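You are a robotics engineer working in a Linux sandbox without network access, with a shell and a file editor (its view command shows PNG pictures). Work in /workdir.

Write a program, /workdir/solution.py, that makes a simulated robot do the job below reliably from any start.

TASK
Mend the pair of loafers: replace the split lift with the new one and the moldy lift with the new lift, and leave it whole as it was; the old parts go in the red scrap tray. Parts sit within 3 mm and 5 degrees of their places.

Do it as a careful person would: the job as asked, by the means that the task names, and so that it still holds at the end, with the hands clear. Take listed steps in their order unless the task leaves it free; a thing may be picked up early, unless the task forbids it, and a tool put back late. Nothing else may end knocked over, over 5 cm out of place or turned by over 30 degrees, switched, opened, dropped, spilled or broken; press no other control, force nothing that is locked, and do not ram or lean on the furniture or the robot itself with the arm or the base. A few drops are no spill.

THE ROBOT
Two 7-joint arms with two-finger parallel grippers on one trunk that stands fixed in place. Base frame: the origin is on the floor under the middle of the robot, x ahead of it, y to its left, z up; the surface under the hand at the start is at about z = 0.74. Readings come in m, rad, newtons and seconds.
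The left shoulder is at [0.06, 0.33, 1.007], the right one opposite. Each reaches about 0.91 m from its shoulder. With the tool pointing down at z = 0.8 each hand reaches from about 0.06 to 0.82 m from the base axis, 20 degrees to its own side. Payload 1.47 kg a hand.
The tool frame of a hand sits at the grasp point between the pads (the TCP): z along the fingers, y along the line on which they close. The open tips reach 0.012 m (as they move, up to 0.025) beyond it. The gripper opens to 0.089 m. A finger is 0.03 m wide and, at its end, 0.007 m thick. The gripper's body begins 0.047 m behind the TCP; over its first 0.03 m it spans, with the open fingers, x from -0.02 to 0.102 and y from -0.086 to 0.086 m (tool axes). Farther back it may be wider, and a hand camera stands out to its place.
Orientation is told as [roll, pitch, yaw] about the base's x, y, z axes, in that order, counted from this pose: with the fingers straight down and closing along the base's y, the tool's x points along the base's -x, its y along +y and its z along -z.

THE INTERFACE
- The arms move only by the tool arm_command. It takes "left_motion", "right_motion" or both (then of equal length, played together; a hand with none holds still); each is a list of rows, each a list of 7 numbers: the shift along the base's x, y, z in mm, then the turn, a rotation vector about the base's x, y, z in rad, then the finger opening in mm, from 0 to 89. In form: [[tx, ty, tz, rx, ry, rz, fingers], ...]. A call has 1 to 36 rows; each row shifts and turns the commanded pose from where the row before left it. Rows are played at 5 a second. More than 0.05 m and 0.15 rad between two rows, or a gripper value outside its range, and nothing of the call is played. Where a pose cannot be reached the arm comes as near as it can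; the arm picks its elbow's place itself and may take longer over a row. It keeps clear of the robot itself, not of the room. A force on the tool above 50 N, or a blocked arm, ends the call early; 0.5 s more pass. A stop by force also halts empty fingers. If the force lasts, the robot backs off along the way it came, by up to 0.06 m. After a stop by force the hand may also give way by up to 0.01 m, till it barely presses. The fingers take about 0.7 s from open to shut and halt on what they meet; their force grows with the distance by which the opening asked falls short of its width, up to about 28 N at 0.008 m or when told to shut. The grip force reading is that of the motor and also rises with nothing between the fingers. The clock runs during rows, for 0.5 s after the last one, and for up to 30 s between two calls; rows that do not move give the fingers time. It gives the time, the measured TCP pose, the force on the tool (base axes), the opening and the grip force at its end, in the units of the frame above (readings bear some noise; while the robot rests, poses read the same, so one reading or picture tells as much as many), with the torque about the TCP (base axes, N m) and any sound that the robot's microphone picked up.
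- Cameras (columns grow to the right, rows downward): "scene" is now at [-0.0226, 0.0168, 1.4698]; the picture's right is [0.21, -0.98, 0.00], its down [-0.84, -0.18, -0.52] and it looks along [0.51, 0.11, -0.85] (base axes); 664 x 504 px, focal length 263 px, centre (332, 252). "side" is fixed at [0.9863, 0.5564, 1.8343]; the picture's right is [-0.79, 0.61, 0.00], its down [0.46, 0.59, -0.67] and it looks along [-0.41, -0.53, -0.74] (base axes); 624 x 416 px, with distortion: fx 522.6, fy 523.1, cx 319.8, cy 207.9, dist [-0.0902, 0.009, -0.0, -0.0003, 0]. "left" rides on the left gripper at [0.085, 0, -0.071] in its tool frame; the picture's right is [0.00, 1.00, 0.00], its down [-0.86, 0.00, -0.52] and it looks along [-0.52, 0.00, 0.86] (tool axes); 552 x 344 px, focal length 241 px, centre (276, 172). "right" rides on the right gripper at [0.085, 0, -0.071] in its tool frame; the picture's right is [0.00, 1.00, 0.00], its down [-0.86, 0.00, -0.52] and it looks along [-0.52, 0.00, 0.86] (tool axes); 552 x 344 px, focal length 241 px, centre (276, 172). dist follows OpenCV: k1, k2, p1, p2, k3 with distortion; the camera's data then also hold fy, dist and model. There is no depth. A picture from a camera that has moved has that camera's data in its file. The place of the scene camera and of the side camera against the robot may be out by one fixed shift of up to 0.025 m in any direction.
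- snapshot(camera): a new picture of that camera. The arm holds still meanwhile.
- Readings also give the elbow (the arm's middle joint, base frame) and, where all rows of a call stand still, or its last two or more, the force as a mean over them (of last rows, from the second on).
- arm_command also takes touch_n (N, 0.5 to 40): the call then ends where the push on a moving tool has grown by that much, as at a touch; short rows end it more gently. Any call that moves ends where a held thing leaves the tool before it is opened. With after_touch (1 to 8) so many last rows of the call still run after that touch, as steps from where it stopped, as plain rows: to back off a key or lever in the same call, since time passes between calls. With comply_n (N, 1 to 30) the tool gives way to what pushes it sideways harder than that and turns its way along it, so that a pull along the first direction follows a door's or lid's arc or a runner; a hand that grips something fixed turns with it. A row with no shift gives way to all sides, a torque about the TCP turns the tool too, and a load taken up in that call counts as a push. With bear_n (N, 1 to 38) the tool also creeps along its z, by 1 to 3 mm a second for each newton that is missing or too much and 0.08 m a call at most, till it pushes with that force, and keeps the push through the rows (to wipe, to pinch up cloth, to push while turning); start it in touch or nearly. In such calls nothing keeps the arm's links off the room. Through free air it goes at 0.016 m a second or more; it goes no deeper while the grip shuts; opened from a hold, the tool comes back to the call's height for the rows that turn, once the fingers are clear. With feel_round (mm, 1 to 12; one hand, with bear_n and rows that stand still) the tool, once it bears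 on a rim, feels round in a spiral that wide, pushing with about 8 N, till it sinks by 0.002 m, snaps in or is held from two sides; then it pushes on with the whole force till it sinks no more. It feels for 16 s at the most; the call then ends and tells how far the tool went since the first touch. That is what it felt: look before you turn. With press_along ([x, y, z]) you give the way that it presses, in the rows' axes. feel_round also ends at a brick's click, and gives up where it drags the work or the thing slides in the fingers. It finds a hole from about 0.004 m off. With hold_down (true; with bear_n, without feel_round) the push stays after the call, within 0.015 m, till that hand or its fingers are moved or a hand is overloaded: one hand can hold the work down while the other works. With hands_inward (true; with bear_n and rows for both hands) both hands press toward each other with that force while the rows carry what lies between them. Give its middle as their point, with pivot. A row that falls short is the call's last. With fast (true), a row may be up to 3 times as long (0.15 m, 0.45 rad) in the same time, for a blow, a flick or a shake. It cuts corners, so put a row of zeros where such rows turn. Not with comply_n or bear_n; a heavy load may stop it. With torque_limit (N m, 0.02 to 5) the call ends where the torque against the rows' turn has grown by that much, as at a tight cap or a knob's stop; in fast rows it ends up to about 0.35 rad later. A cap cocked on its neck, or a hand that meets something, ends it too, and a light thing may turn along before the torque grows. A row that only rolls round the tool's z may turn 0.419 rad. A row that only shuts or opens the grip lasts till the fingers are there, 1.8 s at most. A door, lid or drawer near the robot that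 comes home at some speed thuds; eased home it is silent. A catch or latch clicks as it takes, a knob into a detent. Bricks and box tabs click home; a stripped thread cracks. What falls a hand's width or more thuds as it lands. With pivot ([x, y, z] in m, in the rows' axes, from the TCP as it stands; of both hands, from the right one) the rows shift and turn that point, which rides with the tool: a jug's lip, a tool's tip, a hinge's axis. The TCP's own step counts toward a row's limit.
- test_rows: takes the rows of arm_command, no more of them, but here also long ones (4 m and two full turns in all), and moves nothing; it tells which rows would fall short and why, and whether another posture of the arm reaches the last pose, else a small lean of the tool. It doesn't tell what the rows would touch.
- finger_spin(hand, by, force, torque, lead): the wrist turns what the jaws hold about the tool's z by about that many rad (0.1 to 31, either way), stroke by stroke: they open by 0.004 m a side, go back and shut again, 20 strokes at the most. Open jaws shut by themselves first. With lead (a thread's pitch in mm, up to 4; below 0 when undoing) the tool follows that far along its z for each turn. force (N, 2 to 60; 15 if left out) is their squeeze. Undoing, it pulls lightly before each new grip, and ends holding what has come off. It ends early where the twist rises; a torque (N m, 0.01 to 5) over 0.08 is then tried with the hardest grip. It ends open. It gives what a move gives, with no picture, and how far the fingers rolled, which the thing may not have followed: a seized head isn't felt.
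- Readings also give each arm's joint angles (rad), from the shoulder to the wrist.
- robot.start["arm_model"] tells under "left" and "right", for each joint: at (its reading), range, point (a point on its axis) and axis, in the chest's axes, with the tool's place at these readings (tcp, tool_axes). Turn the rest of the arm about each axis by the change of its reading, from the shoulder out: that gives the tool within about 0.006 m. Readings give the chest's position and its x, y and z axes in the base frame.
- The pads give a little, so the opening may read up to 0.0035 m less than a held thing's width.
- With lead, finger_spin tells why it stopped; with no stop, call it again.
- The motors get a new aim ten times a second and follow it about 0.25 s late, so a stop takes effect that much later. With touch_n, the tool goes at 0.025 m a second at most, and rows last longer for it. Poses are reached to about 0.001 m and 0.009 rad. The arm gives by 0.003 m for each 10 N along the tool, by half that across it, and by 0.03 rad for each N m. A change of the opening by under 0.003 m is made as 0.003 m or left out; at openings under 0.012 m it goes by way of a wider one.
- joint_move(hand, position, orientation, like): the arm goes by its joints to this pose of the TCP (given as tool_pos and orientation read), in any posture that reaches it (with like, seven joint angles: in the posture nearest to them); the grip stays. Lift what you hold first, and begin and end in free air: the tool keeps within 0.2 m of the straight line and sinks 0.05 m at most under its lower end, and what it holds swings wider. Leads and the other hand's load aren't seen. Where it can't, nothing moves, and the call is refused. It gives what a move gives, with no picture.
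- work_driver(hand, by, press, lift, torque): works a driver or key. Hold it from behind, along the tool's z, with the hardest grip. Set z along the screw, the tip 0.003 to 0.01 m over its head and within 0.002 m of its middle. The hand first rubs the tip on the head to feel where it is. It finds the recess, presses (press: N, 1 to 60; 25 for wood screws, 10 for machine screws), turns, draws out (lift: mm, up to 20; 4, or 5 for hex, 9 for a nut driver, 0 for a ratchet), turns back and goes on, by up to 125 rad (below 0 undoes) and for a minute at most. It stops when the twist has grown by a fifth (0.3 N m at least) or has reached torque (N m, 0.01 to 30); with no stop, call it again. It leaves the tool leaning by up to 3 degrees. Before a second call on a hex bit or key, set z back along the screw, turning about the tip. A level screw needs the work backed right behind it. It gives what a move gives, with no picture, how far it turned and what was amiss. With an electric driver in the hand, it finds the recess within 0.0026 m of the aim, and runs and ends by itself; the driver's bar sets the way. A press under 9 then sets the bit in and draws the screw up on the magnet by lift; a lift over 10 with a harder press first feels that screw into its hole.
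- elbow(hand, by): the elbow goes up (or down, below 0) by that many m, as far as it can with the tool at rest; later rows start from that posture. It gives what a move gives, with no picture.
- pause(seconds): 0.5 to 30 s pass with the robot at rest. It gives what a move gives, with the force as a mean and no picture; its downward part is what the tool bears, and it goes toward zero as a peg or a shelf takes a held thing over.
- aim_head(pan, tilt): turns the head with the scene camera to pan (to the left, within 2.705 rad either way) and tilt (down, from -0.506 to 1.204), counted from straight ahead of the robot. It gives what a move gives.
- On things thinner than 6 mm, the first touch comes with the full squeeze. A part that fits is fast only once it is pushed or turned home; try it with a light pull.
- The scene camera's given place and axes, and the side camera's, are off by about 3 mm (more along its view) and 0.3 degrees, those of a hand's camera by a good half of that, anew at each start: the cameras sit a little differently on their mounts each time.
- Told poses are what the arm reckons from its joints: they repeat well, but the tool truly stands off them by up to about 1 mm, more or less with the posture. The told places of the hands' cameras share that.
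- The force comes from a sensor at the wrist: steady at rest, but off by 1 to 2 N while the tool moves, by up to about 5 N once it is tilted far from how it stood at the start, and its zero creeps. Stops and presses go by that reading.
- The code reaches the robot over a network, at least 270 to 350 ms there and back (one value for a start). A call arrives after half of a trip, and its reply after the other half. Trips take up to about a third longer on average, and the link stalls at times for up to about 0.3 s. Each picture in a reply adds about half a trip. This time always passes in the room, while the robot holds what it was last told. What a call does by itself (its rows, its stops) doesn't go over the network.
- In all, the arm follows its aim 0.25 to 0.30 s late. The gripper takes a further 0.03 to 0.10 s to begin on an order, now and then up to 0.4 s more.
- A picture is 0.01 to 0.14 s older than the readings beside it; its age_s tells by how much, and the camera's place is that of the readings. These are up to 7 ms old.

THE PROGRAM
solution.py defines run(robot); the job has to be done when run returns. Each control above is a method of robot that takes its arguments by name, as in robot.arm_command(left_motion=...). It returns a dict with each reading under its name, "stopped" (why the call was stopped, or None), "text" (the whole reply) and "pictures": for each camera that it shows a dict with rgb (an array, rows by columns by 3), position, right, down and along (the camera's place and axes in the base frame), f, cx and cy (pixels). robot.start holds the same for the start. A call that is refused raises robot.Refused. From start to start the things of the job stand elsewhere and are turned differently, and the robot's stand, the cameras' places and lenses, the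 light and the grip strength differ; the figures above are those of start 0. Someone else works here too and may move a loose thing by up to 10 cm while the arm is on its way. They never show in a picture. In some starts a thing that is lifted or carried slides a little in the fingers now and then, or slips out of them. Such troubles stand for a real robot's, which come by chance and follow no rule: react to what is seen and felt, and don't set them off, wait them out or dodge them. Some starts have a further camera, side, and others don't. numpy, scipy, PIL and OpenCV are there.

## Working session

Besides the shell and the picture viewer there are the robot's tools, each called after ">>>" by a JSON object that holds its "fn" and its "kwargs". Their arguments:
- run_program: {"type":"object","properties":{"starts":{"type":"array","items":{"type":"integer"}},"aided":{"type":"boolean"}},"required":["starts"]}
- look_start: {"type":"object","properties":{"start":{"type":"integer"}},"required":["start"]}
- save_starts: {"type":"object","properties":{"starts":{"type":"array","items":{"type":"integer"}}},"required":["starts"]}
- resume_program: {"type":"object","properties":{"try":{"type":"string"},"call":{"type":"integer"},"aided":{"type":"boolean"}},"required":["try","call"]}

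Start 0 reads:
clock: 0.0
left_tool_pos: [0.3671, 0.136, 1.0989]
left_orientation: [0.0, 0.0, 0.0]
left_force: [0.0, 0.0, 0.0]
left_torque: [0.0, 0.0, 0.0]
left_opening: 0.0888
left_finger_force: 0.1
left_joint angles: [0.815, -0.393, -0.197, 2.04, -0.075, 1.485, -2.503]
left_elbow: [0.0232, 0.3841, 1.2969]
right_tool_pos: [0.369, -0.1308, 1.1364]
right_orientation: [0.0, 0.0, 0.001]
right_force: [0.0, 0.0, 0.0]
right_torque: [0.0, 0.0, 0.0]
right_opening: 0.0888
right_finger_force: 0.2
right_joint angles: [1.018, -0.372, -0.34, 1.899, -0.122, 1.595, -2.447]
right_elbow: [0.0429, -0.3909, 1.2981]
chest position: [0.0, 0.0001, 1.007]
chest axes: [[1.0, 0.0004, 0.0], [-0.0004, 1.0, 0.0], [0.0, 0.0, 1.0]]
head pan, tilt: [0.209, 1.025]
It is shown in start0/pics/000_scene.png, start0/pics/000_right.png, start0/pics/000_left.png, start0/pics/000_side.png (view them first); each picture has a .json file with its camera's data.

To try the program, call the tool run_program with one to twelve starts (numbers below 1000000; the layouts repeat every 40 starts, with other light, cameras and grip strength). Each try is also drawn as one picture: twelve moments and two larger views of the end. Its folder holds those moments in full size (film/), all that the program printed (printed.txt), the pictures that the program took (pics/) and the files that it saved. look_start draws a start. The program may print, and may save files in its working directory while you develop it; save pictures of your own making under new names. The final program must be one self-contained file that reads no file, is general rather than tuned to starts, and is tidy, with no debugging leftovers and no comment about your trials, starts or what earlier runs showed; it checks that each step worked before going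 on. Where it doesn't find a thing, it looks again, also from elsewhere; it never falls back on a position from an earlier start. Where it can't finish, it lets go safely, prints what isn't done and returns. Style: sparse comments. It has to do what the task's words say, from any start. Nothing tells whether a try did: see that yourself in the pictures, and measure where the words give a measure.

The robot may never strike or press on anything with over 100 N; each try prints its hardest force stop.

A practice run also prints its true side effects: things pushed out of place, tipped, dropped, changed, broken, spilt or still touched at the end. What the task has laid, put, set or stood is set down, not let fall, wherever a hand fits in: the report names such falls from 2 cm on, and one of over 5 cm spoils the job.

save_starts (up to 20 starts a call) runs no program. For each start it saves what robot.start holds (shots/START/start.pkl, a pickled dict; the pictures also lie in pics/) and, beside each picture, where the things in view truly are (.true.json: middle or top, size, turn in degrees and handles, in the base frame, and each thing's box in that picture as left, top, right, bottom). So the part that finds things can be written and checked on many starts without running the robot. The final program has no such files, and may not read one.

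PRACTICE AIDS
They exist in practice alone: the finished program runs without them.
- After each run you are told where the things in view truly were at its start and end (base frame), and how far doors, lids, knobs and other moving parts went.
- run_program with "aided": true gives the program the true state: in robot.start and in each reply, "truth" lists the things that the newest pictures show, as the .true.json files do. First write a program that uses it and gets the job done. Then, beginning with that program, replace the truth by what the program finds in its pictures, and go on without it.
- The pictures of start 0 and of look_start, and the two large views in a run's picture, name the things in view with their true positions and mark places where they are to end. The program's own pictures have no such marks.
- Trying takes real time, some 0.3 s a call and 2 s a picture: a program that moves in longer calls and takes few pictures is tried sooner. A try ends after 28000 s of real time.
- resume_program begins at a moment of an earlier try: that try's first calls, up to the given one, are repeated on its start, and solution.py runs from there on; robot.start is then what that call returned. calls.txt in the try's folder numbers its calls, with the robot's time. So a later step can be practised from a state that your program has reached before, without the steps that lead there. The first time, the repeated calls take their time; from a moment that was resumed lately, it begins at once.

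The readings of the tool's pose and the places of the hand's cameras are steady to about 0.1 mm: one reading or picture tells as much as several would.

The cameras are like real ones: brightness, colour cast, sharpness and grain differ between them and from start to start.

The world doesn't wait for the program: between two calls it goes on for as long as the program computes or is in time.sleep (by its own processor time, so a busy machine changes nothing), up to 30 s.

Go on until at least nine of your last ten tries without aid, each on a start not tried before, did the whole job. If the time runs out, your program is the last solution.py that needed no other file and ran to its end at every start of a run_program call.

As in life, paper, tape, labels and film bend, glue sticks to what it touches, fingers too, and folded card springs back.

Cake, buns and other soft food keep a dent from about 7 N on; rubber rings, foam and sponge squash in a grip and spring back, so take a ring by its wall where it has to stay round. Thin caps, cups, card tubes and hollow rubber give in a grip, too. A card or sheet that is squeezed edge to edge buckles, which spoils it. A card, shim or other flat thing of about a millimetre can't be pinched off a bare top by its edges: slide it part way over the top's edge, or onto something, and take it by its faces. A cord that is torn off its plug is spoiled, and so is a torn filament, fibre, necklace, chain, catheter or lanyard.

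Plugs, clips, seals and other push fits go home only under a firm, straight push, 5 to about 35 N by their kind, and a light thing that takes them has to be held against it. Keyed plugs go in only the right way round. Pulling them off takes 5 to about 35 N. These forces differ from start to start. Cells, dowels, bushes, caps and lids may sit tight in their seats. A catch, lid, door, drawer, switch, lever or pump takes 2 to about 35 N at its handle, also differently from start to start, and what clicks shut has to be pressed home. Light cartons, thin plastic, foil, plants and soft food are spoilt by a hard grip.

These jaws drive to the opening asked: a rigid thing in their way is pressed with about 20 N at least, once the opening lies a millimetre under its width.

```bash
cd /workdir; ls -laR . | head -50; cat start0/pics/*.json; nproc; python -V
```

```text
.:
total 16
drwxr-xr-x  4 agent agent 4096 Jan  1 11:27 .
drwxr-xr-x 22 root  root  4096 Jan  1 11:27 ..
drwxr-xr-x  2 agent agent 4096 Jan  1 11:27 pics
drwxr-xr-x  3 agent agent 4096 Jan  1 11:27 start0

./pics:
total 8
drwxr-xr-x 2 agent agent 4096 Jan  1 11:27 .
drwxr-xr-x 4 agent agent 4096 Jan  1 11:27 ..

./start0:
total 12
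drwxr-xr-x 3 agent agent 4096 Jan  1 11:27 .
drwxr-xr-x 4 agent agent 4096 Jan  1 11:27 ..
drwxr-xr-x 2 agent agent 4096 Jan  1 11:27 pics

./start0/pics:
total 1564
drwxr-xr-x 2 agent agent   4096 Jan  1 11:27 .
drwxr-xr-x 3 agent agent   4096 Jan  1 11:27 ..
-rw-r--r-- 1 agent agent    197 Jan  1  1970 000_left.json
-rw-r--r-- 1 agent agent 294712 Jan  1  1970 000_left.png
-rw-r--r-- 1 agent agent    198 Jan  1  1970 000_right.json
-rw-r--r-- 1 agent agent 293156 Jan  1  1970 000_right.png
-rw-r--r-- 1 agent agent    197 Jan  1  1970 000_scene.json
-rw-r--r-- 1 agent agent 538660 Jan  1  1970 000_scene.png
-rw-r--r-- 1 agent agent    273 Jan  1  1970 000_side.json
-rw-r--r-- 1 agent agent 444497 Jan  1  1970 000_side.png
{"position": [0.2808, 0.1361, 1.1693], "right": [-0.0009, 1.0, -0.0015], "down": [0.8565, 0.0016, 0.5162], "along": [0.5162, -0.0009, -0.8565], "f": 241.4, "cx": 276.0, "cy": 172.0, "age_s": 0.046}{"position": [0.2841, -0.1312, 1.2076], "right": [-0.0011, 1.0, -0.0012], "down": [0.8567, 0.0016, 0.5158], "along": [0.5158, -0.0004, -0.8567], "f": 241.4, "cx": 276.0, "cy": 172.0, "age_s": 0.029}{"position": [-0.0226, 0.0168, 1.4698], "right": [0.2076, -0.9782, 0.0], "down": [-0.8356, -0.1773, -0.52], "along": [0.5086, 0.1079, -0.8542], "f": 263.3, "cx": 332.0, "cy": 252.0, "age_s": 0.036}{"position": [0.9863, 0.5564, 1.8343], "right": [-0.7901, 0.613, 0.0], "down": [0.4564, 0.5883, -0.6676], "along": [-0.4092, -0.5274, -0.7446], "f": 522.6, "cx": 319.8, "cy": 207.9, "fy": 523.1, "dist": [-0.0902, 0.009, -0.0, -0.0003, 0], "model": "radial", "age_s": 0.048}2
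Python 3.13.15
```

View /workdir/start0/pics/000_scene.png

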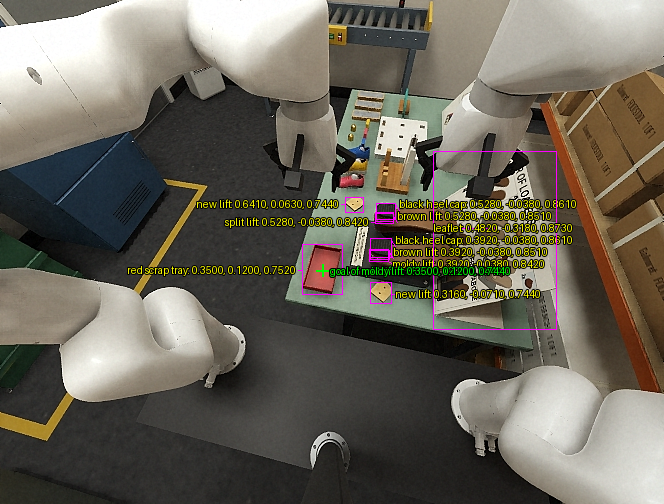

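View /workdir/start0/pics/000_right.png

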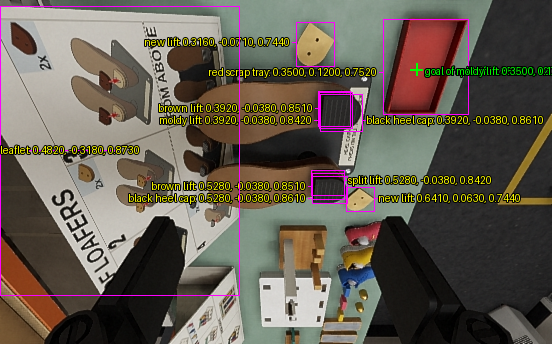

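View /workdir/start0/pics/000_left.png

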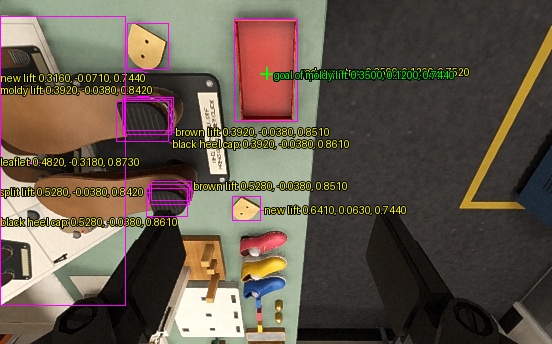

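View /workdir/start0/pics/000_side.png

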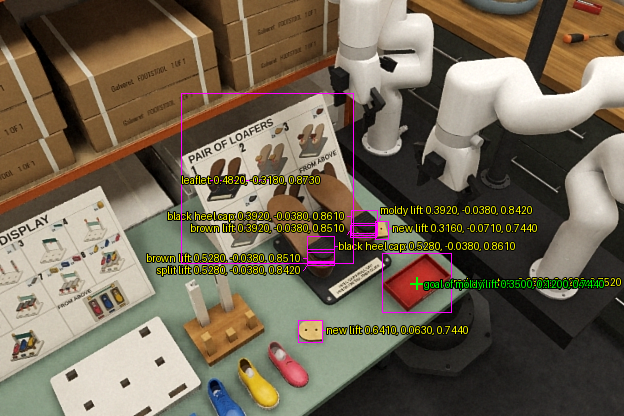

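>>> {"fn": "save_starts", "kwargs": {"starts": [0,1,2,3,4,5,6,7,8,9,10,11,12,13,14,15,16,17,18,19]}}

```text
shots/0: start.pkl, pics/000_scene.true.json, pics/000_right.true.json, pics/000_left.true.json, pics/000_side.true.json
shots/1: start.pkl, pics/000_scene.true.json, pics/000_right.true.json, pics/000_left.true.json, pics/000_side.true.json
shots/2: start.pkl, pics/000_scene.true.json, pics/000_right.true.json, pics/000_left.true.json, pics/000_side.true.json
shots/3: start.pkl, pics/000_scene.true.json, pics/000_right.true.json, pics/000_left.true.json, pics/000_side.true.json
shots/4: start.pkl, pics/000_scene.true.json, pics/000_right.true.json, pics/000_left.true.json, pics/000_side.true.json
shots/5: start.pkl, pics/000_scene.true.json, pics/000_right.true.json, pics/000_left.true.json, pics/000_side.true.json
shots/6: start.pkl, pics/000_scene.true.json, pics/000_right.true.json, pics/000_left.true.json, pics/000_side.true.json
shots/7: start.pkl, pics/000_scene.true.json, pics/000_right.true.json, pics/000_left.true.json, pics/000_side.true.json
shots/8: start.pkl, pics/000_scene.true.json, pics/000_right.true.json, pics/000_left.true.json
shots/9: start.pkl, pics/000_scene.true.json, pics/000_right.true.json, pics/000_left.true.json, pics/000_side.true.json
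shots/10: start.pkl, pics/000_scene.true.json, pics/000_right.true.json, pics/000_left.true.json
shots/11: start.pkl, pics/000_scene.true.json, pics/000_right.true.json, pics/000_left.true.json
shots/12: start.pkl, pics/000_scene.true.json, pics/000_right.true.json, pics/000_left.true.json, pics/000_side.true.json
shots/13: start.pkl, pics/000_scene.true.json, pics/000_right.true.json, pics/000_left.true.json, pics/000_side.true.json
shots/14: start.pkl, pics/000_scene.true.json, pics/000_right.true.json, pics/000_left.true.json, pics/000_side.true.json
shots/15: start.pkl, pics/000_scene.true.json, pics/000_right.true.json, pics/000_left.true.json, pics/000_side.true.json
shots/16: start.pkl, pics/000_scene.true.json, pics/000_right.true.json, pics/000_left.true.json, pics/000_side.true.json
shots/17: start.pkl, pics/000_scene.true.json, pics/000_right.true.json, pics/000_left.true.json, pics/000_side.true.json
shots/18: start.pkl, pics/000_scene.true.json, pics/000_right.true.json, pics/000_left.true.json, pics/000_side.true.json
shots/19: start.pkl, pics/000_scene.true.json, pics/000_right.true.json, pics/000_left.true.json
```

```bash
cd /workdir; ls shots/0 shots/0/pics; cat shots/0/pics/000_right.true.json; echo; python -c "
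import pickle
d=pickle.load(open('shots/0/start.pkl','rb'))
for k,v in d.items():
    if k=='pictures':
        for c,p in v.items(): print(c,{a:(b if a!='rgb' else b.shape) for a,b in p.items()})
    else: print(k,repr(v))
"
```

```text
shots/0:
pics
start.pkl

shots/0/pics:
000_left.json
000_left.png
000_left.true.json
000_right.json
000_right.png
000_right.true.json
000_scene.json
000_scene.png
000_scene.true.json
000_side.json
000_side.png
000_side.true.json
{"time_s": 0.0, "things": [{"name": "new lift", "centre": [0.641, 0.063, 0.744], "size": [0.052, 0.056, 0.009], "yaw": 53.0, "tilt": 0, "foot_top_z": [0.74, 0.749], "box": [346, 187, 374, 211]}, {"name": "brown lift", "centre": [0.528, -0.038, 0.851], "size": [0.052, 0.056, 0.009], "yaw": -180.0, "tilt": 0, "foot_top_z": [0.847, 0.856], "box": [312, 173, 344, 199]}, {"name": "new lift", "centre": [0.316, -0.071, 0.744], "size": [0.052, 0.056, 0.009], "yaw": 59.0, "tilt": 0, "foot_top_z": [0.74, 0.749], "box": [296, 22, 334, 66]}, {"name": "brown lift", "centre": [0.392, -0.038, 0.851], "size": [0.052, 0.056, 0.009], "yaw": -180.0, "tilt": 0, "foot_top_z": [0.847, 0.856], "box": [319, 92, 352, 128]}, {"name": "black heel cap", "centre": [0.528, -0.038, 0.861], "size": [0.052, 0.056, 0.01], "yaw": -180.0, "tilt": 0, "foot_top_z": [0.856, 0.866], "box": [312, 176, 347, 203]}, {"name": "black heel cap", "centre": [0.392, -0.038, 0.861], "size": [0.052, 0.056, 0.01], "yaw": -180.0, "tilt": 0, "foot_top_z": [0.856, 0.866], "box": [320, 94, 362, 131]}, {"name": "split lift", "centre": [0.528, -0.038, 0.842], "size": [0.052, 0.056, 0.009], "yaw": -180.0, "tilt": 0, "foot_top_z": [0.838, 0.847], "box": [311, 170, 344, 195]}, {"name": "moldy lift", "centre": [0.392, -0.038, 0.842], "size": [0.052, 0.056, 0.009], "yaw": -180.0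, "tilt": 0, "foot_top_z": [0.838, 0.847], "box": [318, 91, 350, 126]}, {"name": "red scrap tray", "top": [0.35, 0.12, 0.744], "size": [0.14, 0.08], "yaw": -180.0}, {"name": "red scrap tray", "centre": [0.35, 0.12, 0.752], "size": [0.15, 0.09, 0.024], "yaw": -180.0, "tilt": 0, "foot_top_z": [0.74, 0.764], "box": [383, 19, 468, 114]}, {"name": "leaflet", "centre": [0.482, -0.318, 0.873], "size": [0.42, 0.193, 0.265], "yaw": 180.0, "tilt": 0, "foot_top_z": [0.74, 1.005], "box": [0, 6, 239, 295]}]}
stopped None
text 'clock: 0.0\nleft_tool_pos: [0.3671, 0.136, 1.0989]\nleft_orientation: [0.0, 0.0, 0.0]\nleft_force: [0.0, 0.0, 0.0]\nleft_torque: [0.0, 0.0, 0.0]\nleft_opening: 0.0888\nleft_finger_force: 0.1\nleft_joint angles: [0.815, -0.393, -0.197, 2.04, -0.075, 1.485, -2.503]\nleft_elbow: [0.0232, 0.3841, 1.2969]\nright_tool_pos: [0.369, -0.1308, 1.1364]\nright_orientation: [0.0, 0.0, 0.001]\nright_force: [0.0, 0.0, 0.0]\nright_torque: [0.0, 0.0, 0.0]\nright_opening: 0.0888\nright_finger_force: 0.2\nright_joint angles: [1.018, -0.372, -0.34, 1.899, -0.122, 1.595, -2.447]\nright_elbow: [0.0429, -0.3909, 1.2981]\nchest position: [0.0, 0.0001, 1.007]\nchest axes: [[1.0, 0.0004, 0.0], [-0.0004, 1.0, 0.0], [0.0, 0.0, 1.0]]\nhead pan, tilt: [0.209, 1.025]'
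clock 0.0
left_tool_pos [0.3671, 0.136, 1.0989]
left_orientation [0.0, 0.0, 0.0]
left_force [0.0, 0.0, 0.0]
left_torque [0.0, 0.0, 0.0]
left_opening 0.0888
left_finger_force 0.1
left_joint angles [0.815, -0.393, -0.197, 2.04, -0.075, 1.485, -2.503]
left_elbow [0.0232, 0.3841, 1.2969]
right_tool_pos [0.369, -0.1308, 1.1364]
right_orientation [0.0, 0.0, 0.001]
right_force [0.0, 0.0, 0.0]
right_torque [0.0, 0.0, 0.0]
right_opening 0.0888
right_finger_force 0.2
right_joint angles [1.018, -0.372, -0.34, 1.899, -0.122, 1.595, -2.447]
right_elbow [0.0429, -0.3909, 1.2981]
chest position [0.0, 0.0001, 1.007]
chest axes [[1.0, 0.0004, 0.0], [-0.0004, 1.0, 0.0], [0.0, 0.0, 1.0]]
head pan, tilt [0.209, 1.025]
scene {'position': array([-0.0226,  0.0168,  1.4698]), 'right': array([ 0.2076, -0.9782,  0.    ]), 'down': array([-0.8356, -0.1773, -0.52  ]), 'along': array([ 0.5086,  0.1079, -0.8542]), 'f': 263.3, 'cx': 332.0, 'cy': 252.0, 'age_s': 0.036, 'rgb': (504, 664, 3)}
right {'position': array([ 0.2841, -0.1312,  1.2076]), 'right': array([-0.0011,  1.    , -0.0012]), 'down': array([0.8567, 0.0016, 0.5158]), 'along': array([ 5.158e-01, -4.000e-04, -8.567e-01]), 'f': 241.4, 'cx': 276.0, 'cy': 172.0, 'age_s': 0.029, 'rgb': (344, 552, 3)}
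left {'position': array([0.2808, 0.1361, 1.1693]), 'right': array([-9.0e-04,  1.0e+00, -1.5e-03]), 'down': array([0.8565, 0.0016, 0.5162]), 'along': array([ 0.5162, -0.0009, -0.8565]), 'f': 241.4, 'cx': 276.0, 'cy': 172.0, 'age_s': 0.046, 'rgb': (344, 552, 3)}
side {'position': array([0.9863, 0.5564, 1.8343]), 'right': array([-0.7901,  0.613 ,  0.    ]), 'down': array([ 0.4564,  0.5883, -0.6676]), 'along': array([-0.4092, -0.5274, -0.7446]), 'f': 522.6, 'cx': 319.8, 'cy': 207.9, 'fy': 523.1, 'dist': array([-0.0902,  0.009 , -0.    , -0.0003,  0.    ]), 'model': 'radial', 'age_s': 0.048, 'rgb': (416, 624, 3)}
arm_model {'left': {'at': [0.81489, -0.39218, -0.19757, 2.04046, -0.07522, 1.48597, -2.50298], 'range': [[-3.05433, 3.05433], [-2.02458, 2.05949], [-3.05433, 3.05433], [-0.05236, 3.15905], [-3.05433, 3.05433], [-1.65806, 3.10669], [-3.05433, 3.05433]], 'point': [[0.06, 0.33, 0.0], [0.06, 0.33, 0.0], [-0.0168, 0.4115, 0.2707], [0.0233, 0.384, 0.2904], [0.3061, 0.1814, 0.3387], [0.3061, 0.1814, 0.3387], [0.3672, 0.1361, 0.2417]], 'axis': [[0.0, 0.0, -1.0], [0.7276, 0.686, 0.0], [0.2622, -0.2781, -0.9241], [0.5891, 0.8046, -0.075], [-0.8003, 0.5937, 0.084], [0.5958, 0.8031, -0.0001], [-0.0005, 0.0004, 1.0]], 'slides': [False, False, False, False, False, False, False], 'tcp': [0.3672, 0.136, 0.0919], 'tool_axes': [[-1.0, -0.0004, -0.0005], [-0.0004, 1.0, -0.0004], [0.0005, -0.0004, -1.0]]}, 'right': {'at': [1.01805, -0.37245, -0.34121, 1.89909, -0.12235, 1.59506, -2.44643], 'range': [[-3.05433, 3.05433], [-2.02458, 2.05949], [-3.05433, 3.05433], [-0.05236, 3.15905], [-3.05433, 3.05433], [-1.65806, 3.10669], [-3.05433, 3.05433]], 'point': [[0.06, -0.33, 0.0], [0.06, -0.33, 0.0], [0.004, -0.4207, 0.2729], [0.0432, -0.3907, 0.2909], [0.3106, -0.1797, 0.3761], [0.3106, -0.1797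, 0.3761], [0.369, -0.131, 0.2791]], 'axis': [[0.0, 0.0, 1.0], [-0.8511, 0.525, 0.0], [-0.191, -0.3097, 0.9315], [-0.6384, 0.76, 0.1218], [0.7674, 0.6407, 0.0243], [-0.6409, 0.7676, -0.0002], [0.0001, -0.0002, -1.0]], 'slides': [False, False, False, False, False, False, False], 'tcp': [0.369, -0.1311, 0.1293], 'tool_axes': [[-1.0, -0.0005, -0.0001], [-0.0005, 1.0, -0.0002], [0.0001, -0.0002, -1.0]]}}
```

>>> {"fn": "save_starts", "kwargs": {"starts": [20,21,22,23,24,25,26,27]}}

```text
shots/20: start.pkl, pics/000_scene.true.json, pics/000_right.true.json, pics/000_left.true.json, pics/000_side.true.json
shots/21: start.pkl, pics/000_scene.true.json, pics/000_right.true.json, pics/000_left.true.json, pics/000_side.true.json
shots/22: start.pkl, pics/000_scene.true.json, pics/000_right.true.json, pics/000_left.true.json, pics/000_side.true.json
shots/23: start.pkl, pics/000_scene.true.json, pics/000_right.true.json, pics/000_left.true.json, pics/000_side.true.json
shots/24: start.pkl, pics/000_scene.true.json, pics/000_right.true.json, pics/000_left.true.json, pics/000_side.true.json
shots/25: start.pkl, pics/000_scene.true.json, pics/000_right.true.json, pics/000_left.true.json, pics/000_side.true.json
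shots/26: start.pkl, pics/000_scene.true.json, pics/000_right.true.json, pics/000_left.true.json, pics/000_side.true.json
shots/27: start.pkl, pics/000_scene.true.json, pics/000_right.true.json, pics/000_left.true.json, pics/000_side.true.json
```

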